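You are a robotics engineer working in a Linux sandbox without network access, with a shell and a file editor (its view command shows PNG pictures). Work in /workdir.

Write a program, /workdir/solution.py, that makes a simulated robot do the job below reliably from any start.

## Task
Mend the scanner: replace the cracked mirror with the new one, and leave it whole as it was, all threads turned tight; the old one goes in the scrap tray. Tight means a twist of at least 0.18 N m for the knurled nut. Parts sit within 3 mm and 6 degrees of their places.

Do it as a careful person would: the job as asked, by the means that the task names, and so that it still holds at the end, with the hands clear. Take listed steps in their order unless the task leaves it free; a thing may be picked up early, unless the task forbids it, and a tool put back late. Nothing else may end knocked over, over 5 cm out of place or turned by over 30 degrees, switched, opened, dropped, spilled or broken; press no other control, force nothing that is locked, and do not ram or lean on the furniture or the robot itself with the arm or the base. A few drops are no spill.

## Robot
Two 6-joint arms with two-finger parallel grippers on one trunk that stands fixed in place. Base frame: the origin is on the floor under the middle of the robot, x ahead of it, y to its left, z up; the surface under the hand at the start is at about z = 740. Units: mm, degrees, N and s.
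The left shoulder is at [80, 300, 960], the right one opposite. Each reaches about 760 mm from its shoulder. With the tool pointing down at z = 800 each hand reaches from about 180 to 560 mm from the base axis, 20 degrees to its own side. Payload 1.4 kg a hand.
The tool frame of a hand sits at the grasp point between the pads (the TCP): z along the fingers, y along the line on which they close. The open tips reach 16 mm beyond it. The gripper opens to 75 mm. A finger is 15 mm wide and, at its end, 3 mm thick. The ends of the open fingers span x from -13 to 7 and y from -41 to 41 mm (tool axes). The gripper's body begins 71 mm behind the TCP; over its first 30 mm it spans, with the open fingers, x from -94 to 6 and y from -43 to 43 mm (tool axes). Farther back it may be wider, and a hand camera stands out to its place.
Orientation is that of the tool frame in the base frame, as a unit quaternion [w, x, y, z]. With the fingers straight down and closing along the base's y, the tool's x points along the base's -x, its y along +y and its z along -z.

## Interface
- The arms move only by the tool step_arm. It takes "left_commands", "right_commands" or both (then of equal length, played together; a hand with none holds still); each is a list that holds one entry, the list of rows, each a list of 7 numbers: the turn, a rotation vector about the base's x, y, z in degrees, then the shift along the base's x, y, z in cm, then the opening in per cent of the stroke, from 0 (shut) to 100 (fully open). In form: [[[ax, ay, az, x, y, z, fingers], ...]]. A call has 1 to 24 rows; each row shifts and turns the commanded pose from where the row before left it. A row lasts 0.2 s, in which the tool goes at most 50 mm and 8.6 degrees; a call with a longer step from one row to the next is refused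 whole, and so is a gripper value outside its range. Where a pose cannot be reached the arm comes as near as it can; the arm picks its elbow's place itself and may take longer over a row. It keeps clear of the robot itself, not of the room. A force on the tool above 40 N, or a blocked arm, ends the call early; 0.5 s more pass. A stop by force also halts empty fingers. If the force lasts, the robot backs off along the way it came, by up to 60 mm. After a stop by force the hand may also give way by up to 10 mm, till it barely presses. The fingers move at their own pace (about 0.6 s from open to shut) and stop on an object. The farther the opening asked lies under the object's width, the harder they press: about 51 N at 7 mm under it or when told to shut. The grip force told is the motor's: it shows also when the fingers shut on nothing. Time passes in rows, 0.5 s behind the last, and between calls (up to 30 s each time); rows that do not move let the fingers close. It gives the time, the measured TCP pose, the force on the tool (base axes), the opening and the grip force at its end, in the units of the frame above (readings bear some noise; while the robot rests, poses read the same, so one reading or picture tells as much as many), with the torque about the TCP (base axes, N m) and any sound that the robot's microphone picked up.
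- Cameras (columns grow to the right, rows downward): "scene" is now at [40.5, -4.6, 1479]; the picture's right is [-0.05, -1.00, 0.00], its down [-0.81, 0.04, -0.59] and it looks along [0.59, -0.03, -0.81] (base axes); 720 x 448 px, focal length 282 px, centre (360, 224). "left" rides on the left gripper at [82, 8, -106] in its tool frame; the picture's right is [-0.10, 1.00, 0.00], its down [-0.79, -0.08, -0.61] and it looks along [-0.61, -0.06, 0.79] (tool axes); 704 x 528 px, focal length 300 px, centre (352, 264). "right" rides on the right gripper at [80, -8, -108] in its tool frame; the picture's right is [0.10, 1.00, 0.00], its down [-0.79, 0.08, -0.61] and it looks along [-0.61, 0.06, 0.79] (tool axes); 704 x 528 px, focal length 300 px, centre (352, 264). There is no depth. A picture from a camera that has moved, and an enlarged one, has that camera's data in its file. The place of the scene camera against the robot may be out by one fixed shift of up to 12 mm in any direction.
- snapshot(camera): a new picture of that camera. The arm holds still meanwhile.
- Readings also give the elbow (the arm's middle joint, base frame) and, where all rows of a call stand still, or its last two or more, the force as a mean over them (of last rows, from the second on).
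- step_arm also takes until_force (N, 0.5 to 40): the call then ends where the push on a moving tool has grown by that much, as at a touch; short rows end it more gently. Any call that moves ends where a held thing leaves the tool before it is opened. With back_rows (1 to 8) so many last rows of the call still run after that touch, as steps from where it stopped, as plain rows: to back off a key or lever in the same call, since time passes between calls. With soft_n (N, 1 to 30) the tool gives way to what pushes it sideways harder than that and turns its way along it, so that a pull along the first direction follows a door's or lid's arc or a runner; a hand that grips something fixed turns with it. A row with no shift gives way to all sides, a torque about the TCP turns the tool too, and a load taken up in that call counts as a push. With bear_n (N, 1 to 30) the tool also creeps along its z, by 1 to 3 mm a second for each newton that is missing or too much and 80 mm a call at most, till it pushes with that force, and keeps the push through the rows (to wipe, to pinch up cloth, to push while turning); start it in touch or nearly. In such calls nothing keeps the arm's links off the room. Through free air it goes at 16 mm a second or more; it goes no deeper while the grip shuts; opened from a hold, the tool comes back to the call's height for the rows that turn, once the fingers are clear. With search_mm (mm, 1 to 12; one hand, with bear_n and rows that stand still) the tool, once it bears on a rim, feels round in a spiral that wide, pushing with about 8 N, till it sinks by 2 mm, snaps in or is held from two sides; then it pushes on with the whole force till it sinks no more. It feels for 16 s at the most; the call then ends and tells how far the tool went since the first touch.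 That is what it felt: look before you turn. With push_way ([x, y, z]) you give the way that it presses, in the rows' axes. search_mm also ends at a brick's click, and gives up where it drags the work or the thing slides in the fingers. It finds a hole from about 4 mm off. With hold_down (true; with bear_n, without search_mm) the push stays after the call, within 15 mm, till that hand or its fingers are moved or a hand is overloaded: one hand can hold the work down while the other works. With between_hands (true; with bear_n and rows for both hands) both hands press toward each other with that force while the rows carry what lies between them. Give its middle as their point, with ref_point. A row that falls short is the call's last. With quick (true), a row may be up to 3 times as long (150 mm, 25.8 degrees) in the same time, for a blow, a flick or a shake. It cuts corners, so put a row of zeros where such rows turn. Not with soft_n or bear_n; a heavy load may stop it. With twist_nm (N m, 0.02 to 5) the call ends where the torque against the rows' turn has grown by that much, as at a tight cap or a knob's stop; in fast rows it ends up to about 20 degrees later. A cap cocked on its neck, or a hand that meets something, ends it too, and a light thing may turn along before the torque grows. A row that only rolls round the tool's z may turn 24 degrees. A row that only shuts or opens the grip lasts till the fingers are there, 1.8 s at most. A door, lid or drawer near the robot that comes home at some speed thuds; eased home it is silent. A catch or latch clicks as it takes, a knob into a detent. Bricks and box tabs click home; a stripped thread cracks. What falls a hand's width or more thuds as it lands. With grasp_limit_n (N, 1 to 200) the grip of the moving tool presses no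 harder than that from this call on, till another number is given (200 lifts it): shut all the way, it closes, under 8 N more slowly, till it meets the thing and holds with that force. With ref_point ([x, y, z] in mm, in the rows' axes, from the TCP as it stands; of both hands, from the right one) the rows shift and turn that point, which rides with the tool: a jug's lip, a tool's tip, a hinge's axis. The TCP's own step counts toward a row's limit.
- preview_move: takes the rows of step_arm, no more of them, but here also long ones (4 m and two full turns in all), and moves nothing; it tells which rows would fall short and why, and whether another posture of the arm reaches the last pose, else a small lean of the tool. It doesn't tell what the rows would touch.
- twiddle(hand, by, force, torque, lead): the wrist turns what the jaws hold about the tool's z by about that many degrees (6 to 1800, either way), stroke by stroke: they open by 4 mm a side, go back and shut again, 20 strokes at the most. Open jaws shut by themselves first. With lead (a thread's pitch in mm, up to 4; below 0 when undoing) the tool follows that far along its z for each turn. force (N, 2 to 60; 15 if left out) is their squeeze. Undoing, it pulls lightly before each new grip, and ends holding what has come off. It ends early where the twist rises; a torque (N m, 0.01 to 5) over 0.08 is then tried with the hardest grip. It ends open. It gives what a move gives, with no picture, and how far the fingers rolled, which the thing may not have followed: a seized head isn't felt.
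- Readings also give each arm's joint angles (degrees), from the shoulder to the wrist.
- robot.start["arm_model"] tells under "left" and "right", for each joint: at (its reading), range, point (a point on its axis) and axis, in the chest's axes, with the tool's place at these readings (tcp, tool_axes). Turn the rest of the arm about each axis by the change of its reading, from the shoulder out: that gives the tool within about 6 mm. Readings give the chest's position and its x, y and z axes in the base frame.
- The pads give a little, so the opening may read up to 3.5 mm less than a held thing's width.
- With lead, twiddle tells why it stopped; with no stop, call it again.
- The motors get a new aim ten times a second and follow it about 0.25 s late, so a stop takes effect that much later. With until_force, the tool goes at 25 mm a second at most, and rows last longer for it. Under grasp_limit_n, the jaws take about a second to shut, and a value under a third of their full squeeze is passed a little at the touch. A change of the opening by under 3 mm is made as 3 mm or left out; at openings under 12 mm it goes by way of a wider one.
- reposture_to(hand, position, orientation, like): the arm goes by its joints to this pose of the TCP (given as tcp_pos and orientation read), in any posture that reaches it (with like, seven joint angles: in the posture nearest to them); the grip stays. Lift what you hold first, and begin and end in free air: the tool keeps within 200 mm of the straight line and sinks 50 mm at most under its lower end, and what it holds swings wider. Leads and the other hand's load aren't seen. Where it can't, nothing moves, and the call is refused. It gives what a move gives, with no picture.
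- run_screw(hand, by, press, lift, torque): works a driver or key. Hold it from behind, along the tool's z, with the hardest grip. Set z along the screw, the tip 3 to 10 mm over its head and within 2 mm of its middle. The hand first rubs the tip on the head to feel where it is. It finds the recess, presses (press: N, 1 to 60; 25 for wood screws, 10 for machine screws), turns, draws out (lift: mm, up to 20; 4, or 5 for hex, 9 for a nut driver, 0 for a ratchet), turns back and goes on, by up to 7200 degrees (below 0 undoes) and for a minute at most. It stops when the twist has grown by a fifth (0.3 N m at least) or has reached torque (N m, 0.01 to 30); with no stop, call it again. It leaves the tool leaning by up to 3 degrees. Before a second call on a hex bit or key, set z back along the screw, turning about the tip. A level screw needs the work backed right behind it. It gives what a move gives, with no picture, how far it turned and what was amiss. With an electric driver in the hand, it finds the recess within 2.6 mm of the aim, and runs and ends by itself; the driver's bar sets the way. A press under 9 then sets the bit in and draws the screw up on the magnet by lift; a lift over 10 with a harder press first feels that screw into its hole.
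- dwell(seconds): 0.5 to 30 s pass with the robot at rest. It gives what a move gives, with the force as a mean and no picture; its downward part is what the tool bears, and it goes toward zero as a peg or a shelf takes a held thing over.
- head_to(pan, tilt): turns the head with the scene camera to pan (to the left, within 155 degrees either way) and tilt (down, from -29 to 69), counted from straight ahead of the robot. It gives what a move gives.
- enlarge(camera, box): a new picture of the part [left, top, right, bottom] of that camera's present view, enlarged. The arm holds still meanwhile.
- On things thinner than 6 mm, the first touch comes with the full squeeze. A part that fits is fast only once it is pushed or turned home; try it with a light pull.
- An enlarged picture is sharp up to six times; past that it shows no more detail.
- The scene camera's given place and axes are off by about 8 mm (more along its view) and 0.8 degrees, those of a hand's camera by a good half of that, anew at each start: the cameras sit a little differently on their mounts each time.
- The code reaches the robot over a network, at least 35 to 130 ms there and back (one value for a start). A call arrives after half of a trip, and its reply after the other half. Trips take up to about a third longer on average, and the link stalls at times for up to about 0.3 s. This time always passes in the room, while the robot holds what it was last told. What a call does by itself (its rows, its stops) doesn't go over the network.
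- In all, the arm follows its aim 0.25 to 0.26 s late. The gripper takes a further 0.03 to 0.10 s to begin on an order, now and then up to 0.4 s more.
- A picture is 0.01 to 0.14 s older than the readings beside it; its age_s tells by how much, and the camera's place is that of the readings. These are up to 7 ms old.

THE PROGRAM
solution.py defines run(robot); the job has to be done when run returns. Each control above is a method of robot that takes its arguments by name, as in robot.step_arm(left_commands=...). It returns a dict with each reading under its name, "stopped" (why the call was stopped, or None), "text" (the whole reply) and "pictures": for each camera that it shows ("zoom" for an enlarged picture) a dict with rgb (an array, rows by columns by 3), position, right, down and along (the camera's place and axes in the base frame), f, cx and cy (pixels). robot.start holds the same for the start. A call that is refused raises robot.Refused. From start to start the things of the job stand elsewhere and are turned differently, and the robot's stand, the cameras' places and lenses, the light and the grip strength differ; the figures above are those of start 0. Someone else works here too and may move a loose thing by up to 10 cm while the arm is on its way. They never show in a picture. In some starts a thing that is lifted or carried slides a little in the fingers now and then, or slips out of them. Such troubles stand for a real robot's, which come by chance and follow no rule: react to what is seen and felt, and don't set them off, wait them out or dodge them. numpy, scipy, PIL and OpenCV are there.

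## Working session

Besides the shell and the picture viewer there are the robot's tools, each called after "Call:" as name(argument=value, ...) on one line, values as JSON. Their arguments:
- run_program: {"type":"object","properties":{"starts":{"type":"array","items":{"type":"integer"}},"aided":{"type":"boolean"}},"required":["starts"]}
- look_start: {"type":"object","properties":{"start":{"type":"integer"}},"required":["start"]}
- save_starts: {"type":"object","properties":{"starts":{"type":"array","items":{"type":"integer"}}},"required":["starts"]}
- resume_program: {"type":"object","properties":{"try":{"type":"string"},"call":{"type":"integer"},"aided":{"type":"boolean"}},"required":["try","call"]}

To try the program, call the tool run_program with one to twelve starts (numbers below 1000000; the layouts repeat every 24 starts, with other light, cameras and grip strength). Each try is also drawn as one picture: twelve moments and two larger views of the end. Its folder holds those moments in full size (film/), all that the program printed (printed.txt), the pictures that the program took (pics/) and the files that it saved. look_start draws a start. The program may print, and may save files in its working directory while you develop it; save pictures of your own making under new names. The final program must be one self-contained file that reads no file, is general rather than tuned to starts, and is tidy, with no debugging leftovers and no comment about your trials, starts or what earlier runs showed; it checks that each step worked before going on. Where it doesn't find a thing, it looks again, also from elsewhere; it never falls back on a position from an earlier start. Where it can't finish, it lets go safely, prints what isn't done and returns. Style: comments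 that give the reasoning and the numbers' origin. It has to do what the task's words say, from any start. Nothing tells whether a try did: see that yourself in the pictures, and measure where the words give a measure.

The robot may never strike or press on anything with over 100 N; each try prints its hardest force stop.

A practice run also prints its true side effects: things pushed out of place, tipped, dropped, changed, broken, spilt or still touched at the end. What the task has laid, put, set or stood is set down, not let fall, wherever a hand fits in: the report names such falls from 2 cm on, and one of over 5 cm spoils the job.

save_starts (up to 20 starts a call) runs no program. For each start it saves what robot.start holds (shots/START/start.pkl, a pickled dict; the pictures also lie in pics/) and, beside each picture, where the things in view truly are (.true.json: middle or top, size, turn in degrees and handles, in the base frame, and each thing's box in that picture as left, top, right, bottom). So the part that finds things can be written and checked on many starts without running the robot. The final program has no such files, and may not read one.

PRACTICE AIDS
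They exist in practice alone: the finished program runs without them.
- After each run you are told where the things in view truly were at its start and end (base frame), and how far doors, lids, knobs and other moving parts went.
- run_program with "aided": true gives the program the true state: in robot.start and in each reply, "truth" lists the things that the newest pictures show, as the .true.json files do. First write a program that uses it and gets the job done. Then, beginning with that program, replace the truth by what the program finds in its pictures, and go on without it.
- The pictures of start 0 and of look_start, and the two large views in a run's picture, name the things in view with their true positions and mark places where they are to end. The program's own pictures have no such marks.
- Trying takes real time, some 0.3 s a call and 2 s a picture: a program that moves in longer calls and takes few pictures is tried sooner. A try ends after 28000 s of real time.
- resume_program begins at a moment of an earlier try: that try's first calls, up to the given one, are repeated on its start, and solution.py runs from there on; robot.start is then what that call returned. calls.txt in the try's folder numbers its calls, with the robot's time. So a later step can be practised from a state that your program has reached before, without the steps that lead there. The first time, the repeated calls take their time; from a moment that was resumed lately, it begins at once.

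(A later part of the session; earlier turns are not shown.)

View /tmp/a.png

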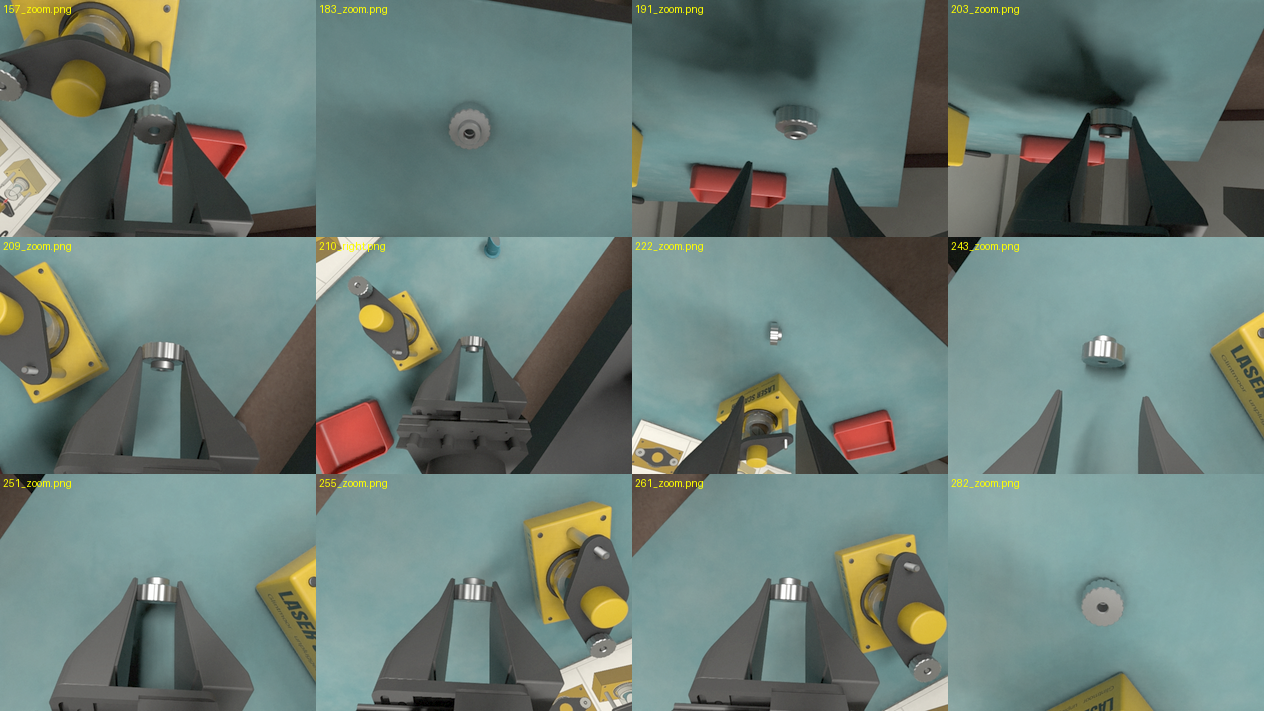

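```bash
cd /workdir && cat dev/trace.py build.sh
```

```text
# ======== DEV TRACE (not part of the final program)
import pickle, time, base64, zlib, io, traceback
np.set_printoptions(precision=1, suppress=True, linewidth=220)
LOG=[]; OUT=open('trace.txt','w'); JOB=[None]; LAST={}
def tr(*a): print(*a,file=OUT,flush=True)
_ti=Trouble.__init__
def _tinit(s,*a): _ti(s,*a); tr('!!! TROUBLE',*a)
Trouble.__init__=_tinit
class Proxy:
    def __init__(s,robot,start=None,n=0):
        s._r=robot; s.start=start or robot.start; s.n=n; s.Refused=robot.Refused; s.t=0; s.truth={}
    def __getattr__(s,name):
        f=getattr(s._r,name)
        def g(**kw):
            s.n+=1; r=f(**kw); s.t=r.get('t',s.t)
            if r.get('truth'): s.truth=r['truth']
            x=' | '.join(l for l in r['text'].split('\n') if not l.startswith(('left_','right_','t:','chest','head pan','stopped','truth')) and l.strip() and 'joints allow' not in l and 'stops so far' not in l) if name=='step_arm' else ''
            if r.get('stopped') or x: tr('      ! call',s.n,'t',s.t,(r.get('stopped') or '')[:110],'|',x[:260])
            return r
        return g
class _P(pickle.Pickler):
    def persistent_id(s,o):
        if isinstance(o,Proxy): return 'robot'
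        if isinstance(o,type) and globals().get(o.__name__) is o and o.__module__==Proxy.__module__: return 'cls:'+o.__name__
        return None
def checkpoint(job,k,tag=None):
    r=job.robot; st={k:v for k,v in r.start.items() if k!='pictures'}
    st['pictures']={c:dict(p,rgb=np.zeros_like(p['rgb'])) for c,p in r.start['pictures'].items()}
    b=io.BytesIO(); _P(b,2).dump((k,job))
    open(f'state_{tag or k}.pkl','wb').write(zlib.compress(pickle.dumps((r.n,st,b.getvalue())),9))
def restore(robot,blob):
    n,st,b=pickle.loads(zlib.decompress(base64.b64decode(blob))); r=Proxy(robot,st,n)
    class U(pickle.Unpickler):
        def persistent_load(s,i): return r if i=='robot' else globals()[i[4:]]
    k,old=U(io.BytesIO(b)).load(); new=_Job(r)
    new.survey.__dict__.update(old.survey.__dict__); m={}
    for a,o in zip(new.arms,old.arms): a.__dict__.update({x:v for x,v in o.__dict__.items() if x!='survey'}); m[id(o)]=a
    al=lambda j:j.nuts+[j.head,j.window,j.shield,j.old,j.new,j.tray]
    for p,o in zip(al(new),al(old)):
        if hasattr(o,'lie') and o.tipped: p.lay_at(o.lie)
        p.on,p.T,p.seat,p.astray=m.get(id(o.on),o.on),o.T,o.seat,o.astray; m[id(o)]=p
    new.parts=[m[id(o)] for o in old.parts]; new.busy=m[id(old.busy)]; new.map,new.strangers=old.map,old.strangers
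    return k,new
_pi=Picture.__init__
def _init(self,d): _pi(self,d); self.raw=np.asarray(d['rgb'])
Picture.__init__=_init
_search=search; COUNT=[0]
def search(picture,edges_at,expected,spread,reach,*a,**k):
    t0=time.process_time(); f=_search(picture,edges_at,expected,spread,reach,*a,**k); COUNT[0]+=1
    tr('      fit#%d reach %d n %d share %.2f'%(COUNT[0],reach,f.count,f.share),gap(np.eye(4),inv(expected)@f.T),'%.1fs'%(time.process_time()-t0))
    im=np.ascontiguousarray(picture.raw[...,::-1]); pts,n,c=edges_at(f.T)
    if len(pts):
        uv=picture.project(pts); off,st=picture.edges(uv,n,c,3)
        for u,g in zip(uv,(abs(off)<1.5)&(st>2.5)): cv2.circle(im,tuple(np.round(u*16).astype(int)),16,(0,255,0) if g else (0,0,255),-1,cv2.LINE_AA,4)
    cv2.imwrite('fit_%04d.jpg'%COUNT[0],im,[cv2.IMWRITE_JPEG_QUALITY,80])
    return f
def brief(x):
    if isinstance(x,Part): return x.name
    if isinstance(x,Arm): return x.side
    if isinstance(x,np.ndarray) and x.shape==(4,4): return '[%.1f %.1f %.1f y%.1f t%.1f]'%(*x[:3,3],yaw_of(x),tilt_of(x))
    if isinstance(x,(tuple,list)): return '('+' '.join(brief(v) for v in x[:6])+')'
    if isinstance(x,float): return '%.1f'%x
    return str(x)[:20]
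DEPTH=[0]
def traced(cls,name,after=None):
    f=getattr(cls,name)
    def g(self,*a,**k):
        r=JOB[0].robot; pad=' '*DEPTH[0]
        if not after: tr(pad+'>',name,*map(brief,a),'call',r.n,'t',r.t)
        DEPTH[0]+=1
        try: out=f(self,*a,**k)
        finally: DEPTH[0]-=1
        if after or out is not None: tr(pad+'<',name,*map(brief,a),k or '','=',brief(out),after(self,*a) if after else '')
        return out
    setattr(cls,name,g)
def _arm(a,*_):
    j=JOB[0]; p=j.load(a); s='F%s Tz %.2f w %.1f'%(a.force,a.torque[2],a.width)
    if p: s+=' part-in-body %s'%(gap(p.seat,inv(j.survey.body())@j.place(p)))
    return s
def _true(j,name):
    return [(np.round(t['centre']).tolist(),t['yaw'],t.get('tilt')) for t in j.robot.truth if t['name'].endswith(name.split()[-1]) and 'centre' in t]
for n in 'employ pick set_down insert lift release unscrew screw reach_nut plan discover recover park tighten check_seat hunt uncover rescue'.split(): traced(Job,n)
traced(Job,'sight_body',lambda j,*a:j.survey.x[:3]); traced(Job,'sight',lambda j,a,p,*_:brief(p.T)+str(_true(j,p.name)))
traced(Job,'sight_held',lambda j,a,p:_arm(a)); traced(Job,'sight_seated',lambda *a:''); traced(Job,'swing',lambda j,a,*_:_arm(a)); traced(Arm,'sink',_arm); traced(Arm,'feel_in',_arm); traced(Arm,'grip',_arm)
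_ex=Job.examine; _vw=Job.view; VIEWS=[]
def view(self,arm,part,T,rim):
    out=_vw(self,arm,part,T,rim); p=out[0]
    VIEWS.append(dict(name=part.name,truth=[t for t in self.robot.truth if t['name'].endswith(part.name.split()[-1])],rgb=p.raw,f=p.f,centre=p.centre,camera=arm.camera,tool=arm.tool,width=arm.width,body=self.survey.body(),others=[(q.name,self.place(q)) for q in self.besides(part)]))
    del VIEWS[:-3]; return out
def examine(self,part,p,reach,*a):
    out=_ex(self,part,p,reach,*a); LAST['ex']=LAST.get('ex',0)+1
    if reach<20: pickle.dump((p,reach,VIEWS),open('ex_%d.pkl'%LAST['ex'],'wb'))
    tr('   examine#%d'%LAST['ex'],p,reach,*['%s %d %.2f;'%(brief(T),c,s) for c,s,T in out[:2]],_true(self,part.name))
    if LAST['ex']>MAXEX: print('too many looks'); raise SystemExit
    return out
Job.view,Job.examine=view,examine; MAXEX=40
traced(Arm,'calibrate',lambda a:gap(a.nominal,a.mount))
_steps=Job.steps; FIRST=[0]; STOP=99
def steps(self):
    def wrap_step(k,name,action):
        def g(*a):
            if k>=STOP: raise SystemExit
            if k>LAST.get('k',FIRST[0]): checkpoint(self,k); LAST['k']=k
            tr('=== step',k,name,'call',self.robot.n,'t',self.robot.t); action(*a)
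            if a: tr('TRUTH',_true(self,a[0].name),_true(self,'body'))
        return g
    return [(s[0],wrap_step(k,s[0],s[1]),*s[2:]) for k,s in enumerate(_steps(self))][FIRST[0]:]
Job.steps=steps
_run=run; _Job=Job
def run(robot):
    global Job
    global STOP
    if 'STATES' in globals():
        FIRST[0],job=restore(robot,STATES[min(STATES,key=lambda k:norm(np.array(k)-robot.start['right_tcp_pos']-np.array(robot.start['left_tcp_pos'])))]); JOB[0]=job
        if AHEAD: STOP=FIRST[0]+AHEAD
        if job.load(job.busy): job.recover()
    else: job=_Job(Proxy(robot))
    JOB[0]=job
    class Same(_Job):
        def __new__(c,r): return job
    import types
    try: types.FunctionType(_run.__code__,dict(globals(),Job=lambda r:job))(job.robot)
    except SystemExit: print('stopped at step',STOP)
    except Exception: tr(traceback.format_exc()); print(traceback.format_exc()[-600:])
    print('calls',job.robot.n,'t',job.robot.t)
#!/bin/bash
cd /workdir; cat src/*.py > solution.py
for f in "$@"; do cat $f >> solution.py; done
python3 -m py_compile solution.py
```

```bash
cd /workdir && ./build.sh dev/trace.py
```

```text
(no output)
```

Call:
run_program(starts=[176,180,181,182,183,184,185,186,187,188,189,190])

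```text
start 176: the program ran to its end; ended at 1487 s after 850 calls; force stops 0; side effects: none; picture: runs/050_start176/film.png
truly, at the start (base frame, mm): scanner body middle [467.0, -108.0, 800.0], turned -25.0 degrees; mirror middle [439.0, -379.0, 764.0], turned -60.0 degrees; light shield middle [467.0, -108.0, 795.0], turned -25.0 degrees; scanner window middle [467.0, -108.0, 812.0], turned -25.0 degrees; laser head middle [467.0, -108.0, 854.0], turned -25.0 degrees; knurled nut middle [420.0, -86.0, 854.0], turned -25.0 degrees; knurled nut middle [514.0, -130.0, 854.0], turned -25.0 degrees; cracked mirror middle [467.0, -108.0, 810.0], turned -25.0 degrees; scan scrap top [427.0, 132.0, 744.0], turned -120.0 degrees; scrap tray middle [427.0, 132.0, 755.0], turned -120.0 degrees
truly, at the end (base frame, mm): scanner body middle [467.0, -105.0, 800.0], turned -30.0 degrees; mirror middle [467.0, -106.0, 810.0], turned -30.0 degrees; light shield middle [467.0, -107.0, 795.0], turned -30.0 degrees; scanner window middle [467.0, -106.0, 812.0], turned -30.0 degrees; laser head middle [467.0, -105.0, 854.0], turned -30.0 degrees; knurled nut middle [422.0, -79.0, 854.0], turned 12.0 degrees; knurled nut middle [512.0, -132.0, 854.0], turned -29.0 degrees; cracked mirror middle [429.0, 135.0, 768.0], turned -19.0 degrees; scan scrap top [427.0, 132.0, 744.0], turned -120.0 degrees
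A nut is tight: the twist read 0.39 N m.
A nut is tight: the twist read 0.40 N m.
The scanner is mended.
calls 850 t 1486.8

start 180: the program ran to its end; ended at 1825 s after 941 calls; force stops 0; side effects: none; picture: runs/050_start180/film.png
truly, at the start (base frame, mm): scanner body middle [391.0, 4.0, 800.0], turned -97.0 degrees; mirror middle [460.0, -276.0, 764.0], turned -122.0 degrees; light shield middle [391.0, 4.0, 795.0], turned -97.0 degrees; scanner window middle [391.0, 4.0, 812.0], turned -97.0 degrees; laser head middle [391.0, 4.0, 854.0], turned -97.0 degrees; knurled nut middle [398.0, 56.0, 854.0], turned -97.0 degrees; knurled nut middle [385.0, -47.0, 854.0], turned -97.0 degrees; cracked mirror middle [391.0, 4.0, 810.0], turned -97.0 degrees; scan scrap top [471.0, 218.0, 744.0], turned -124.0 degrees; scrap tray middle [471.0, 218.0, 755.0], turned -124.0 degrees
truly, at the end (base frame, mm): scanner body middle [390.0, 4.0, 800.0], turned -98.0 degrees; mirror middle [390.0, 4.0, 810.0], turned -98.0 degrees; light shield middle [389.0, 4.0, 795.0], turned -97.0 degrees; scanner window middle [390.0, 4.0, 812.0], turned -97.0 degrees; laser head middle [390.0, 3.0, 854.0], turned -98.0 degrees; knurled nut middle [398.0, 55.0, 854.0], turned -54.0 degrees; knurled nut middle [383.0, -48.0, 854.0], turned -56.0 degrees; cracked mirror middle [472.0, 220.0, 768.0], turned 58.0 degrees; scan scrap top [471.0, 218.0, 744.0], turned -124.0 degrees
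While trying to take a nut off: the scanner isn't seen.
While trying to take a nut off: the scanner isn't seen.
While trying to take a nut off: a nut won't come off.
A nut is tight: the twist read 0.39 N m.
A nut is tight: the twist read 0.37 N m.
The scanner is mended.
calls 941 t 1825.4

start 181: the program ran to its end; ended at 1312 s after 740 calls; force stops 0; side effects: none; picture: runs/050_start181/film.png
truly, at the start (base frame, mm): scanner body middle [473.0, -190.0, 800.0], turned -73.0 degrees; mirror middle [429.0, -433.0, 764.0], turned -102.0 degrees; light shield middle [473.0, -190.0, 795.0], turned -73.0 degrees; scanner window middle [473.0, -190.0, 812.0], turned -73.0 degrees; laser head middle [473.0, -190.0, 854.0], turned -73.0 degrees; knurled nut middle [459.0, -140.0, 854.0], turned -73.0 degrees; knurled nut middle [488.0, -240.0, 854.0], turned -73.0 degrees; cracked mirror middle [473.0, -190.0, 810.0], turned -73.0 degrees; scan scrap top [476.0, 22.0, 744.0], turned -89.0 degrees; scrap tray middle [476.0, 22.0, 755.0], turned -89.0 degrees; leaflet middle [689.0, -280.0, 873.0], turned -84.0 degrees
truly, at the end (base frame, mm): scanner body middle [473.0, -191.0, 800.0], turned -74.0 degrees; mirror middle [473.0, -191.0, 810.0], turned -74.0 degrees; light shield middle [472.0, -191.0, 795.0], turned -73.0 degrees; laser head middle [472.0, -191.0, 854.0], turned -74.0 degrees; knurled nut middle [458.0, -141.0, 854.0], turned -37.0 degrees; knurled nut middle [488.0, -241.0, 854.0], turned -30.0 degrees; cracked mirror middle [480.0, 25.0, 768.0], turned -99.0 degrees; scan scrap top [476.0, 22.0, 744.0], turned -89.0 degrees
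A nut is tight: the twist read 0.36 N m.
A nut is tight: the twist read 0.39 N m.
The scanner is mended.
calls 740 t 1311.7

start 182: the program ran to its end; ended at 1434 s after 812 calls; force stops 0; side effects: none; picture: runs/050_start182/film.png
truly, at the start (base frame, mm): scanner body middle [446.0, -252.0, 800.0], turned -82.0 degrees; mirror middle [598.0, -287.0, 764.0], turned -108.0 degrees; light shield middle [446.0, -252.0, 795.0], turned -82.0 degrees; scanner window middle [446.0, -252.0, 812.0], turned -82.0 degrees; laser head middle [446.0, -252.0, 854.0], turned -82.0 degrees; knurled nut middle [438.0, -201.0, 854.0], turned -82.0 degrees; knurled nut middle [453.0, -304.0, 854.0], turned -82.0 degrees; cracked mirror middle [446.0, -252.0, 810.0], turned -82.0 degrees; scan scrap top [362.0, -63.0, 744.0], turned 157.0 degrees; scrap tray middle [362.0, -63.0, 755.0], turned 157.0 degrees
truly, at the end (base frame, mm): scanner body middle [445.0, -252.0, 800.0], turned -82.0 degrees; mirror middle [445.0, -252.0, 810.0], turned -81.0 degrees; light shield middle [445.0, -253.0, 795.0], turned -82.0 degrees; scanner window middle [445.0, -253.0, 812.0], turned -82.0 degrees; laser head middle [445.0, -252.0, 854.0], turned -82.0 degrees; knurled nut middle [438.0, -201.0, 854.0], turned -42.0 degrees; knurled nut middle [453.0, -304.0, 854.0], turned -34.0 degrees; cracked mirror middle [364.0, -64.0, 768.0], turned 157.0 degrees; scan scrap top [362.0, -63.0, 744.0], turned 157.0 degrees
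A nut is tight: the twist read 0.38 N m.
While trying to put a nut on and turn it tight: the scanner isn't seen.
A nut is tight: the twist read 0.39 N m.
The scanner is mended.
calls 812 t 1434.5

start 183: the program ran to its end; ended at 1635 s after 893 calls; force stops 0; side effects: none; picture: runs/050_start183/film.png
truly, at the start (base frame, mm): scanner body middle [477.0, -151.0, 800.0], turned -146.0 degrees; mirror middle [434.0, -335.0, 764.0], turned 20.0 degrees; light shield middle [477.0, -151.0, 795.0], turned -146.0 degrees; scanner window middle [477.0, -151.0, 812.0], turned -146.0 degrees; laser head middle [477.0, -151.0, 854.0], turned -146.0 degrees; knurled nut middle [520.0, -122.0, 854.0], turned -146.0 degrees; knurled nut middle [433.0, -180.0, 854.0], turned -146.0 degrees; scan scrap top [527.0, 54.0, 744.0], turned -84.0 degrees; scrap tray middle [527.0, 54.0, 755.0], turned -84.0 degrees
truly, at the end (base frame, mm): scanner body middle [477.0, -151.0, 800.0], turned -147.0 degrees; mirror middle [477.0, -151.0, 810.0], turned -146.0 degrees; light shield middle [476.0, -150.0, 795.0], turned -145.0 degrees; scanner window middle [476.0, -151.0, 812.0], turned -147.0 degrees; laser head middle [476.0, -150.0, 854.0], turned -147.0 degrees; knurled nut middle [520.0, -122.0, 854.0], turned -51.0 degrees; knurled nut middle [433.0, -179.0, 854.0], turned -112.0 degrees; cracked mirror middle [530.0, 61.0, 768.0], turned -144.0 degrees; scan scrap top [527.0, 54.0, 744.0], turned -84.0 degrees
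While trying to fit the light shield: the light shield has been moved.
A nut is tight: the twist read 0.40 N m.
A nut is tight: the twist read 0.38 N m.
The scanner is mended.
calls 893 t 1634.8

start 184: the program ran to its end; ended at 1321 s after 763 calls; force stops 0; side effects: none; picture: runs/050_start184/film.png
truly, at the start (base frame, mm): scanner body middle [434.0, -220.0, 800.0], turned -106.0 degrees; mirror middle [427.0, -437.0, 764.0], turned -59.0 degrees; light shield middle [434.0, -220.0, 795.0], turned -106.0 degrees; scanner window middle [434.0, -220.0, 812.0], turned -106.0 degrees; laser head middle [434.0, -220.0, 854.0], turned -106.0 degrees; knurled nut middle [449.0, -170.0, 854.0], turned -106.0 degrees; knurled nut middle [419.0, -270.0, 854.0], turned -106.0 degrees; cracked mirror middle [434.0, -220.0, 810.0], turned -106.0 degrees; scan scrap top [450.0, 107.0, 744.0], turned -74.0 degrees; scrap tray middle [450.0, 107.0, 755.0], turned -74.0 degrees
truly, at the end (base frame, mm): scanner body middle [434.0, -219.0, 800.0], turned -107.0 degrees; mirror middle [433.0, -219.0, 810.0], turned -107.0 degrees; light shield middle [433.0, -220.0, 795.0], turned -107.0 degrees; scanner window middle [433.0, -219.0, 812.0], turned -109.0 degrees; laser head middle [433.0, -219.0, 854.0], turned -107.0 degrees; knurled nut middle [448.0, -170.0, 854.0], turned -66.0 degrees; knurled nut middle [419.0, -269.0, 854.0], turned -68.0 degrees; cracked mirror middle [451.0, 112.0, 768.0], turned -34.0 degrees; scan scrap top [450.0, 108.0, 744.0], turned -74.0 degrees
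A nut is tight: the twist read 0.38 N m.
A nut is tight: the twist read 0.37 N m.
The scanner is mended.
calls 763 t 1321.2

start 185: the program ran to its end; ended at 1322 s after 780 calls; force stops 0; side effects: none; picture: runs/050_start185/film.png
truly, at the start (base frame, mm): scanner body middle [354.0, -163.0, 800.0], turned -73.0 degrees; mirror middle [482.0, -334.0, 764.0], turned -143.0 degrees; light shield middle [354.0, -163.0, 795.0], turned -73.0 degrees; scanner window middle [354.0, -163.0, 812.0], turned -73.0 degrees; laser head middle [354.0, -163.0, 854.0], turned -73.0 degrees; knurled nut middle [340.0, -113.0, 854.0], turned -73.0 degrees; knurled nut middle [369.0, -213.0, 854.0], turned -73.0 degrees; cracked mirror middle [354.0, -163.0, 810.0], turned -73.0 degrees; scan scrap top [428.0, 5.0, 744.0], turned -96.0 degrees; scrap tray middle [428.0, 5.0, 755.0], turned -96.0 degrees
truly, at the end (base frame, mm): scanner body middle [353.0, -163.0, 800.0], turned -74.0 degrees; mirror middle [354.0, -163.0, 810.0], turned -74.0 degrees; light shield middle [353.0, -163.0, 795.0], turned -74.0 degrees; scanner window middle [353.0, -163.0, 812.0], turned -75.0 degrees; laser head middle [353.0, -163.0, 854.0], turned -74.0 degrees; knurled nut middle [339.0, -113.0, 854.0], turned -33.0 degrees; knurled nut middle [368.0, -213.0, 854.0], turned -31.0 degrees; cracked mirror middle [429.0, 9.0, 768.0], turned -65.0 degrees; scan scrap top [428.0, 5.0, 744.0], turned -96.0 degrees
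A nut is tight: the twist read 0.39 N m.
A nut is tight: the twist read 0.36 N m.
The scanner is mended.
calls 780 t 1322.0

start 186: the program ran to its end; ended at 1343 s after 779 calls; force stops 0; side effects: none; picture: runs/050_start186/film.png
truly, at the start (base frame, mm): scanner body middle [372.0, -414.0, 800.0], turned -117.0 degrees; mirror middle [576.0, -180.0, 764.0], turned 173.0 degrees; light shield middle [372.0, -414.0, 795.0], turned -117.0 degrees; scanner window middle [372.0, -414.0, 812.0], turned -117.0 degrees; laser head middle [372.0, -414.0, 854.0], turned -117.0 degrees; knurled nut middle [396.0, -367.0, 854.0], turned -117.0 degrees; knurled nut middle [349.0, -460.0, 854.0], turned -117.0 degrees; cracked mirror middle [372.0, -414.0, 810.0], turned -117.0 degrees; scan scrap top [478.0, -12.0, 744.0], turned -87.0 degrees; scrap tray middle [478.0, -12.0, 755.0], turned -87.0 degrees
truly, at the end (base frame, mm): scanner body middle [372.0, -413.0, 800.0], turned -117.0 degrees; mirror middle [371.0, -413.0, 810.0], turned -117.0 degrees; light shield middle [370.0, -413.0, 795.0], turned -117.0 degrees; scanner window middle [371.0, -413.0, 812.0], turned -117.0 degrees; laser head middle [371.0, -413.0, 854.0], turned -117.0 degrees; knurled nut middle [395.0, -367.0, 854.0], turned -74.0 degrees; knurled nut middle [348.0, -459.0, 854.0], turned -70.0 degrees; cracked mirror middle [479.0, -11.0, 768.0], turned -96.0 degrees; scan scrap top [478.0, -12.0, 744.0], turned -87.0 degrees
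While trying to fit the laser head: the right hand was stopped: stopped in row 9 (right hand): the held thing left the tool; the commanded pose is now the measured one.
A nut is tight: the twist read 0.38 N m.
A nut is tight: the twist read 0.36 N m.
The scanner is mended.
calls 779 t 1343.3

start 187: the program ran to its end; ended at 1403 s after 806 calls; force stops 0; side effects: none; picture: runs/050_start187/film.png
truly, at the start (base frame, mm): scanner body middle [473.0, -259.0, 800.0], turned -115.0 degrees; mirror middle [486.0, -134.0, 764.0], turned -116.0 degrees; light shield middle [473.0, -259.0, 795.0], turned -115.0 degrees; scanner window middle [473.0, -259.0, 812.0], turned -115.0 degrees; laser head middle [472.0, -259.0, 854.0], turned -115.0 degrees; knurled nut middle [494.0, -212.0, 854.0], turned -115.0 degrees; knurled nut middle [451.0, -306.0, 854.0], turned -115.0 degrees; cracked mirror middle [473.0, -259.0, 810.0], turned -115.0 degrees; scan scrap top [309.0, 15.0, 744.0], turned -19.0 degrees; scrap tray middle [309.0, 15.0, 755.0], turned -19.0 degrees
truly, at the end (base frame, mm): scanner body middle [472.0, -258.0, 800.0], turned -114.0 degrees; mirror middle [472.0, -258.0, 810.0], turned -114.0 degrees; light shield middle [472.0, -258.0, 795.0], turned -114.0 degrees; scanner window middle [472.0, -259.0, 812.0], turned -114.0 degrees; laser head middle [471.0, -258.0, 854.0], turned -114.0 degrees; knurled nut middle [493.0, -211.0, 854.0], turned -74.0 degrees; knurled nut middle [451.0, -306.0, 854.0], turned -76.0 degrees; cracked mirror middle [308.0, 14.0, 768.0], turned 156.0 degrees; scan scrap top [309.0, 15.0, 744.0], turned -19.0 degrees
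While trying to take the laser head off: the laser head meets something over the table.
A nut is tight: the twist read 0.36 N m.
A nut is tight: the twist read 0.38 N m.
The scanner is mended.
calls 806 t 1403.1

start 188: the program ran to its end; ended at 1422 s after 832 calls; force stops 0; side effects: none; picture: runs/050_start188/film.png
truly, at the start (base frame, mm): scanner body middle [504.0, -324.0, 800.0], turned -135.0 degrees; mirror middle [689.0, -470.0, 764.0], turned 83.0 degrees; light shield middle [504.0, -324.0, 795.0], turned -135.0 degrees; scanner window middle [504.0, -324.0, 812.0], turned -135.0 degrees; laser head middle [504.0, -324.0, 854.0], turned -135.0 degrees; knurled nut middle [540.0, -287.0, 854.0], turned -135.0 degrees; knurled nut middle [467.0, -361.0, 854.0], turned -135.0 degrees; cracked mirror middle [504.0, -324.0, 810.0], turned -135.0 degrees; scan scrap top [527.0, -99.0, 744.0], turned -91.0 degrees
truly, at the end (base frame, mm): scanner body middle [504.0, -324.0, 800.0], turned -135.0 degrees; mirror middle [504.0, -324.0, 810.0], turned -133.0 degrees; light shield middle [504.0, -324.0, 795.0], turned -136.0 degrees; scanner window middle [504.0, -323.0, 812.0], turned -136.0 degrees; laser head middle [504.0, -325.0, 854.0], turned -135.0 degrees; knurled nut middle [541.0, -287.0, 854.0], turned -149.0 degrees; knurled nut middle [467.0, -361.0, 854.0], turned -97.0 degrees; cracked mirror middle [529.0, -99.0, 768.0], turned -153.0 degrees; scan scrap top [527.0, -99.0, 744.0], turned -91.0 degrees
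While trying to fit the laser head: the laser head has been moved.
A nut is tight: the twist read 0.37 N m.
A nut is tight: the twist read 0.36 N m.
The scanner is mended.
calls 832 t 1421.6

start 189: the program ran to its end; ended at 1601 s after 863 calls; force stops 0; side effects: none; picture: runs/050_start189/film.png
truly, at the start (base frame, mm): scanner body middle [527.0, -145.0, 800.0], turned -118.0 degrees; mirror middle [382.0, -282.0, 764.0], turned 35.0 degrees; light shield middle [527.0, -145.0, 795.0], turned -118.0 degrees; scanner window middle [527.0, -145.0, 812.0], turned -118.0 degrees; laser head middle [527.0, -145.0, 854.0], turned -118.0 degrees; knurled nut middle [552.0, -99.0, 854.0], turned -118.0 degrees; knurled nut middle [503.0, -190.0, 854.0], turned -118.0 degrees; cracked mirror middle [527.0, -145.0, 810.0], turned -118.0 degrees; scan scrap top [402.0, 37.0, 744.0], turned -120.0 degrees; scrap tray middle [402.0, 37.0, 755.0], turned -120.0 degrees
truly, at the end (base frame, mm): scanner body middle [526.0, -143.0, 800.0], turned -120.0 degrees; mirror middle [526.0, -143.0, 810.0], turned -120.0 degrees; light shield middle [527.0, -143.0, 795.0], turned -121.0 degrees; scanner window middle [527.0, -143.0, 812.0], turned -122.0 degrees; laser head middle [526.0, -143.0, 854.0], turned -120.0 degrees; knurled nut middle [552.0, -98.0, 854.0], turned -30.0 degrees; knurled nut middle [500.0, -188.0, 854.0], turned -89.0 degrees; cracked mirror middle [404.0, 38.0, 768.0], turned -150.0 degrees; scan scrap top [402.0, 38.0, 744.0], turned -120.0 degrees
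A nut is tight: the twist read 0.40 N m.
A nut is tight: the twist read 0.36 N m.
The scanner is mended.
calls 863 t 1600.8

start 190: the program ran to its end; ended at 1375 s after 773 calls; force stops 0; side effects: none; picture: runs/050_start190/film.png
truly, at the start (base frame, mm): scanner body middle [462.0, -192.0, 800.0], turned -50.0 degrees; mirror middle [352.0, -350.0, 764.0], turned 3.0 degrees; light shield middle [462.0, -192.0, 795.0], turned -50.0 degrees; scanner window middle [462.0, -192.0, 812.0], turned -50.0 degrees; laser head middle [462.0, -192.0, 854.0], turned -50.0 degrees; knurled nut middle [429.0, -152.0, 854.0], turned -50.0 degrees; knurled nut middle [496.0, -232.0, 854.0], turned -50.0 degrees; cracked mirror middle [462.0, -192.0, 810.0], turned -50.0 degrees; scan scrap top [499.0, -19.0, 744.0], turned 77.0 degrees; scrap tray middle [499.0, -19.0, 755.0], turned 77.0 degrees
truly, at the end (base frame, mm): scanner body middle [463.0, -191.0, 800.0], turned -51.0 degrees; mirror middle [463.0, -191.0, 810.0], turned -51.0 degrees; light shield middle [464.0, -191.0, 795.0], turned -51.0 degrees; scanner window middle [463.0, -191.0, 812.0], turned -51.0 degrees; laser head middle [463.0, -191.0, 854.0], turned -51.0 degrees; knurled nut middle [430.0, -151.0, 854.0], turned -12.0 degrees; knurled nut middle [495.0, -232.0, 854.0], turned -7.0 degrees; cracked mirror middle [500.0, -17.0, 768.0], turned 78.0 degrees; scan scrap top [499.0, -19.0, 744.0], turned 77.0 degrees
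A nut is tight: the twist read 0.36 N m.
A nut is tight: the twist read 0.38 N m.
The scanner is mended.
calls 773 t 1375.0
```

```bash
cd /workdir && ./build.sh && cmp solution.py /tmp/solution_049.py; for s in 183 189 188 181; do echo "== $s"; grep -E "^=== step (1|2|12|13) |< plan nut|> insert nut|> release right nut|> release left nut|> tighten" runs/050_start$s/trace.txt | cut -c1-170; done
```

```text
== 183
=== step 1 take a nut off call 39 t 76.5
< plan nut None range(0, 360, 10)  = (right 20 280 [405.0 -75.0 740.0 y150.0 t0.0] True) 
 > release right nut table [404.2 -74.5 738.9 y150.3 t0.0] call 165 t 362.3
=== step 2 take a nut off call 169 t 366.4
< plan nut None range(0, 360, 10)  = (right 25 350 [375.0 -210.0 740.0 y30.0 t0.0] True) 
 > release right nut table [375.2 -210.6 740.3 y29.8 t0.0] call 260 t 562.7
=== step 12 put a nut on and turn it tight call 623 t 1110.4
< plan nut [443.7 -178.2 846.0 y33.6 t0.0] range(0, 360, 10)  = (right 25 350 [443.7 -178.2 846.0 y33.6 t0.0] True) 
 > release right nut scanner [-52.0 0.0 66.0 y-0.0 t0.0] call 655 t 1149.6
 > tighten right nut 15 117.6 -82.4 call 719 t 1298.4
=== step 13 put a nut on and turn it tight call 751 t 1337.1
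< plan nut [530.2 -120.8 846.0 y33.6 t0.0] range(0, 360, 10)  = (right 20 280 [530.2 -120.8 846.0 y33.6 t0.0] True) 
 > release right nut scanner [52.0 0.0 66.0 y-0.0 t0.0] call 783 t 1380.9
 > tighten right nut 20 90.8 -49.2 call 870 t 1598.2
== 189
=== step 1 take a nut off call 33 t 65.2
< plan nut None range(0, 360, 10)  = (right 20 280 [420.0 -105.0 740.0 y60.0 t0.0] True) 
 > release right nut table [420.5 -105.7 736.7 y60.2 t0.0] call 160 t 383.9
=== step 2 take a nut off call 164 t 387.9
< plan nut None range(0, 360, 10)  = (right 15 310 [495.0 -285.0 740.0 y50.0 t0.0] True) 
 > release right nut table [495.6 -285.3 735.9 y49.8 t0.0] call 264 t 590.3
=== step 12 put a nut on and turn it tight call 576 t 1014.1
< plan nut [490.1 -189.1 846.0 y62.0 t0.0] range(0, 360, 10)  = (right 15 310 [490.1 -189.1 846.0 y62.0 t0.0] True) 
 > release right nut scanner [-52.0 0.0 66.0 y-0.0 t0.0] call 607 t 1051.1
 > tighten right nut 15 114.4 -85.6 call 677 t 1211.8
=== step 13 put a nut on and turn it tight call 713 t 1252.4
< plan nut [539.9 -97.4 846.0 y60.7 t0.0] range(0, 360, 10)  = (right 20 280 [539.9 -97.4 846.0 y60.7 t0.0] True) 
 > release right nut scanner [52.0 0.0 66.0 y0.0 t0.0] call 747 t 1295.0
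 > tighten right nut 35 92.9 -47.1 call 843 t 1568.6
== 188
=== step 1 take a nut off call 37 t 69.6
< plan nut None range(0, 360, 10)  = (right 15 270 [450.0 -225.0 740.0 y130.0 t0.0] True) 
 > release right nut table [450.2 -225.8 737.1 y129.7 t0.0] call 154 t 304.8
=== step 2 take a nut off call 158 t 309.5
< plan nut None range(0, 360, 10)  = (right 15 310 [450.0 -450.0 740.0 y30.0 t0.0] True) 
 > release right nut table [448.7 -450.9 738.7 y30.2 t0.0] call 257 t 515.3
=== step 12 put a nut on and turn it tight call 599 t 978.7
< plan nut [463.4 -359.0 846.0 y45.1 t0.0] range(0, 360, 10)  = (right 15 310 [463.4 -359.0 846.0 y45.1 t0.0] True) 
 > release right nut scanner [-52.0 0.0 66.0 y0.0 t0.0] call 633 t 1019.1
 > tighten right nut 15 91.7 -108.3 call 690 t 1160.5
=== step 13 put a nut on and turn it tight call 705 t 1180.6
< plan nut [536.5 -285.4 846.0 y45.3 t0.0] range(0, 360, 10)  = (right 15 270 [536.5 -285.4 846.0 y45.3 t0.0] True) 
 > release right nut scanner [52.0 0.0 66.0 y-0.0 t0.0] call 740 t 1224.3
 > tighten right nut 15 91.7 -88.3 call 813 t 1391.5
== 181
=== step 1 take a nut off call 38 t 74.6
< plan nut None range(0, 360, 10)  = (right 15 270 [375.0 -90.0 740.0 y120.0 t0.0] True) 
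 > release right nut table [374.0 -90.5 738.7 y120.2 t0.0] call 126 t 270.2
=== step 2 take a nut off call 130 t 274.3
< plan nut None range(0, 360, 10)  = (right 15 280 [390.0 -285.0 740.0 y110.0 t0.0] True) 
 > release right nut table [390.5 -285.1 739.0 y110.0 t0.0] call 228 t 478.9
=== step 12 put a nut on and turn it tight call 519 t 881.6
< plan nut [482.4 -244.2 846.0 y106.8 t0.0] range(0, 360, 10)  = (right 15 290 [482.4 -244.2 846.0 y106.8 t0.0] True) 
 > release right nut scanner [-52.0 -0.0 66.0 y-0.0 t0.0] call 551 t 922.9
 > tighten right nut 15 107.5 -92.5 call 612 t 1071.2
=== step 13 put a nut on and turn it tight call 625 t 1089.5
< plan nut [452.5 -144.9 846.0 y106.8 t0.0] range(0, 360, 10)  = (right 15 270 [452.5 -144.9 846.0 y106.8 t0.0] True) 
 > release right nut scanner [52.0 0.0 66.0 y0.0 t0.0] call 657 t 1130.2
 > tighten right nut 15 121.6 -78.4 call 720 t 1279.6
```

```bash
cd /workdir && grep -n -B14 -A3 "TROUBLE" runs/050_start180/trace.txt | cut -c1-190 | head -90
```

```text
110-> unscrew nut call 135 t 280.6
111- > reach_nut nut True call 135 t 280.6
112-  > employ left call 135 t 280.6
113-      fit#36 reach 8 n 112 share 0.99 [ 1.3 -0.7 -0.   0.6  0.3  0.1] 0.1s
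114-  < sight_body left  = True [405.4   5.5  83.4]
115-      fit#37 reach 8 n 228 share 0.84 [ 0.6 -1.3  0.6  0.2  0.2  0.1] 0.3s
116-  < sight_body left  = True [406.3   5.1  83.4]
117- < reach_nut nut True  = (left 20 -125.6 34.4) 
118- < swing left nut 20 34.4 19.1 16  = (True 159.1) F[-1.8  3.8  2.1] Tz -0.04 w 25.8
119- < swing left nut 20 -125.6 38.6 23  = (True 158.5) F[-4.5  3.4 -0.5] Tz 0.09 w 38.8
120-      fit#38 reach 8 n 62 share 0.66 [ 1.2 -0.1  3.4 -0.5 -2.5  0.6] 0.1s
121-      fit#39 reach 110 n 44 share 0.70 [ 1.4 -0.1  3.8  0.2 -2.5  0.7] 18.8s
122-      fit#40 reach 8 n 61 share 0.66 [-0.2  0.2  0.2 -0.5 -0.2 -0.2] 0.2s
123- < sight_body left  = False [406.3   5.1  83.4]
124:!!! TROUBLE the scanner isn't seen
125-> recover call 154 t 312.4
126- < grip 44.8  = None F[-3.3  3.2 -0.4] Tz -0.04 w 44.9
127-=== step 2 take a nut off call 157 t 336.3
128-> unscrew nut call 157 t 336.3
129- > reach_nut nut True call 157 t 336.3
130-  > employ left call 157 t 336.3
131-      fit#41 reach 8 n 113 share 1.00 [ 0.   0.3  0.   0.4  0.3 -0.1] 0.1s
132-  < sight_body left  = True [406.3   5.1  83.4]
133-      fit#42 reach 8 n 221 share 0.81 [ 1.4 -1.3  0.2  0.2 -0.   0.2] 0.3s
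134-  < sight_body left  = True [406.7   5.   83.4]
135- < reach_nut nut True  = (left 20 -125.5 34.5) 
136- < swing left nut 20 34.5 19.1 16  = (True 159.9) F[0.3 1.6 2.8] Tz -0.05 w 25.5
137- < swing left nut 20 -125.5 38.6 23  = (True 159.1) F[-7.4  6.3  0. ] Tz 0.03 w 38.4
138-      fit#43 reach 8 n 57 share 0.66 [ 0.5 -0.4 -0.4  0.5 -0.2 -0.3] 0.2s
139-      fit#44 reach 110 n 181 share 0.84 [ 0.3 -0.6 -0.9  0.2 -0.1 -0.1] 18.0s
140-      fit#45 reach 8 n 68 share 0.75 [-0.1  0.7  0.3  0.   0.2 -0.1] 0.2s
141- < sight_body left  = False [406.7   5.   83.4]
142:!!! TROUBLE the scanner isn't seen
143-> recover call 172 t 363.4
144- < grip 44.4  = None F[-0.2  0.3 -0.6] Tz -0.03 w 44.5
145-=== step 2 take a nut off call 175 t 386.7
--
230- < swing left nut 25 34.5 22.1 16  = (True 159.6) F[-4.1  6.7 -1.4] Tz -0.04 w 25.8
231- < swing left nut 25 -125.5 38.6 23  = (True 159.2) F[ 2.7 -3.  -0.5] Tz 0.03 w 38.8
232- < swing left nut 25 34.5 22.1 16  = (True 159.7) F[-3.2  8.1 -2.2] Tz -0.04 w 25.5
233- < swing left nut 25 -125.5 38.6 23  = (True 159.7) F[-8.2  6.5 -1.2] Tz 0.04 w 38.4
234- < swing left nut 25 34.5 22.1 16  = (True 159.9) F[ 8.2 -7.1  0.5] Tz -0.04 w 25.5
235- < swing left nut 25 -125.5 38.6 23  = (True 160.2) F[ 2.6 -3.5  0.6] Tz 0.04 w 38.8
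236-      fit#64 reach 8 n 59 share 0.92 [ 0.4 -0.7 -0.8 -0.3 -0.4 -0.2] 0.2s
237- < sight_body left  = True [403.4  -0.4  84.1]
238-      fit#65 reach 0 n 44 share 0.59 [ 0.1  0.1 -1.2 -0.   0.2 -0. ] 0.4s
239- < sight_seated left nut (0.2 0.2 3 0.3 0.3 0.1) {'lifts': range(-4, 5, 2)} = [-51.9 0.1 64.6 y-0.0 t0.2] 
240- < swing left nut 25 34.5 22.1 16  = (True 160.3) F[-4.   9.  -0.2] Tz -0.05 w 25.8
241- < swing left nut 25 -125.5 38.6 23  = (True 160.1) F[-4.5  3.7 -0.9] Tz 0.01 w 38.8
242- < swing left nut 25 34.5 22.1 16  = (True 160.3) F[ 2.5 -0.2 -0.6] Tz -0.07 w 25.2
243- < swing left nut 25 -125.5 38.6 23  = (True 159.9) F[-4.8  3.8 -1.2] Tz 0.03 w 38.4
244:!!! TROUBLE a nut won't come off
245-> recover call 304 t 770.5
246- < grip 44.4  = None F[-1.   0.7 -0.3] Tz 0.01 w 44.2
247-=== step 2 take a nut off call 307 t 775.0
```

```bash
cd /workdir && sed -n '145,300p' runs/050_start180/trace.txt | grep -v "< swing" | cut -c1-175 | sed 's/(0.2 0.2 3 0.3 0.3 0.1) {.lifts.: range(-4, 5, 2)}//' | head -75
```

```text
=== step 2 take a nut off call 175 t 386.7
> unscrew nut call 175 t 386.7
 > reach_nut nut True call 175 t 386.7
  > employ left call 175 t 386.7
      fit#46 reach 8 n 108 share 0.97 [ 0.5  0.3 -0.1  0.5  0.2  0. ] 0.2s
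  < sight_body left  = True [406.8   5.1  83.4]
      fit#47 reach 8 n 197 share 0.77 [ 1.1 -1.2  0.   0.2  0.   0.2] 0.3s
  < sight_body left  = True [407.    5.   83.5]
 < reach_nut nut True  = (left 25 -125.5 34.5) 
      fit#48 reach 8 n 67 share 0.84 [ 0.6  0.5  2.7 -0.6 -2.2  0.8] 0.2s
 < sight_body left  = True [404.7   2.6  84.6]
      fit#49 reach 0 n 63 share 0.76 [ 0.1  0.1 -1.2 -0.1  0.1  0. ] 0.4s
 < sight_seated left nut  = [-51.9 0.1 60.1 y0.0 t0.1] 
      fit#50 reach 8 n 60 share 0.85 [ 0.7 -1.1  1.4 -0.5 -1.7 -0.4] 0.2s
 < sight_body left  = True [404.4   1.6  84.4]
      fit#51 reach 0 n 64 share 0.78 [ 0.1  0.1 -1.3 -0.   0.2  0. ] 0.3s
 < sight_seated left nut  = [-51.9 0.1 61.3 y0.0 t0.2] 
      fit#52 reach 8 n 58 share 0.84 [ 1.1 -1.3  1.1 -0.5 -1.4 -0.1] 0.1s
 < sight_body left  = True [404.1   0.9  84.3]
      fit#53 reach 0 n 60 share 0.75 [ 0.1  0.1 -0.4  0.   0.1 -0. ] 0.3s
 < sight_seated left nut  = [-51.9 0.1 62.3 y-0.0 t0.1] 
      fit#54 reach 8 n 55 share 0.87 [-0.3 -0.3 -1.4 -0.5 -0.6 -0.1] 0.1s
 < sight_body left  = True [404.    0.6  84.3]
      fit#55 reach 0 n 48 share 0.62 [ 0.1  0.1 -0.2 -0.   0.2 -0. ] 0.3s
 < sight_seated left nut  = [-51.9 0.1 63.8 y-0.0 t0.2] 
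      fit#56 reach 8 n 56 share 0.82 [ 0.4 -1.   0.8 -0.4 -1.1 -0.3] 0.2s
 < sight_body left  = True [403.8   0.2  84.2]
      fit#57 reach 0 n 55 share 0.71 [ 0.2  0.2 -0.7 -0.1  0.2  0. ] 0.5s
 < sight_seated left nut  = [-51.8 0.2 64.7 y0.0 t0.2] 
      fit#58 reach 8 n 56 share 0.85 [ 1.  -0.9  0.5 -0.4 -1.1 -0.2] 0.1s
 < sight_body left  = True [403.8  -0.1  84.2]
      fit#59 reach 0 n 50 share 0.65 [ 0.1  0.1 -2.  -0.   0.1  0. ] 0.3s
 < sight_seated left nut  = [-51.9 0.1 64.0 y0.0 t0.1] 
      fit#60 reach 8 n 58 share 0.88 [-0.8 -0.3 -1.7 -0.5 -0.1 -0.1] 0.1s
 < sight_body left  = True [403.4   0.1  84.2]
      fit#61 reach 0 n 52 share 0.68 [ 0.1  0.1 -0.5  0.   0.1 -0. ] 0.3s
 < sight_seated left nut  = [-51.9 0.1 64.8 y-0.0 t0.1] 
      fit#62 reach 8 n 57 share 0.89 [ 0.9 -0.7  1.7 -0.2 -1.1 -0.3] 0.1s
 < sight_body left  = True [403.4  -0.2  84.1]
      fit#63 reach 0 n 48 share 0.62 [ 0.1  0.  -1.5  0.1  0.1  0. ] 0.3s
 < sight_seated left nut  = [-51.9 0.0 64.5 y-0.0 t0.2] 
      fit#64 reach 8 n 59 share 0.92 [ 0.4 -0.7 -0.8 -0.3 -0.4 -0.2] 0.2s
 < sight_body left  = True [403.4  -0.4  84.1]
      fit#65 reach 0 n 44 share 0.59 [ 0.1  0.1 -1.2 -0.   0.2 -0. ] 0.4s
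 < sight_seated left nut  = [-51.9 0.1 64.6 y-0.0 t0.2] 
!!! TROUBLE a nut won't come off
> recover call 304 t 770.5
 < grip 44.4  = None F[-1.   0.7 -0.3] Tz 0.01 w 44.2
=== step 2 take a nut off call 307 t 775.0
> unscrew nut call 307 t 775.0
 > reach_nut nut True call 307 t 775.0
  > employ left call 307 t 775.0
      fit#66 reach 8 n 109 share 0.97 [-1.9 -0.5 -1.7  0.3  1.1 -1.2] 0.1s
  < sight_body left  = True [403.2   1.2  83.7]
      fit#67 reach 8 n 203 share 0.80 [ 0.8 -2.4 -0.7  0.5  0.6 -0.6] 0.3s
  < sight_body left  = True [405.6   2.6  83.6]
 < reach_nut nut True  = (left 25 -126.1 33.9) 
      fit#68 reach 8 n 62 share 0.85 [ 0.9  0.1  2.8 -0.4 -2.2  0.4] 0.1s
 < sight_body left  = True [405.4   2.5  83.6]
      fit#69 reach 0 n 66 share 0.84 [ 0.   0.1 -0.7 -0.1 -0.   0. ] 0.2s
 < sight_seated left nut  = [-52.0 0.1 65.3 y0.0 t0.1] 
      fit#70 reach 8 n 58 share 0.84 [ 0.9 -0.7  2.2 -0.8 -1.9  0.3] 0.1s
 < sight_body left  = True [405.3   2.4  83.7]
      fit#71 reach 0 n 59 share 0.74 [ 0.   0.1 -0.7 -0.1 -0.   0. ] 0.3s
 < sight_seated left nut  = [-52.0 0.1 65.3 y0.0 t0.1] 
      fit#72 reach 8 n 111 share 1.00 [ 0.5 -0.6 -0.1 -0.5  0.3 -0.7] 0.2s
< sight_body left  = True [405.3   2.4  83.6]
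> plan nut None range(0, 360, 10) call 335 t 836.3
< plan nut None range(0, 360, 10)  = (left 15 270 [300.0 -30.0 740.0 y20.0 t0.0] True) 
> pick left nut 15 270 call 335 t 836.3
      fit#73 reach 8 n 152 share 0.94 [ 0.7 -0.4 -0.5  0.2  0.4 -0.4] 0.1s
 < sight_body left  = True [405.6   2.6  83.4]
      fit#74 reach 8 n 150 share 0.93 [ 1.6 -0.5 -0.6  0.1  0.3 -0. ] 0.1s
 < sight_body left  = True [405.7   2.8  83.4]
 < grip 21.1  = None F[-0.8  0.5  0.8] Tz 0.03 w 25.5
```

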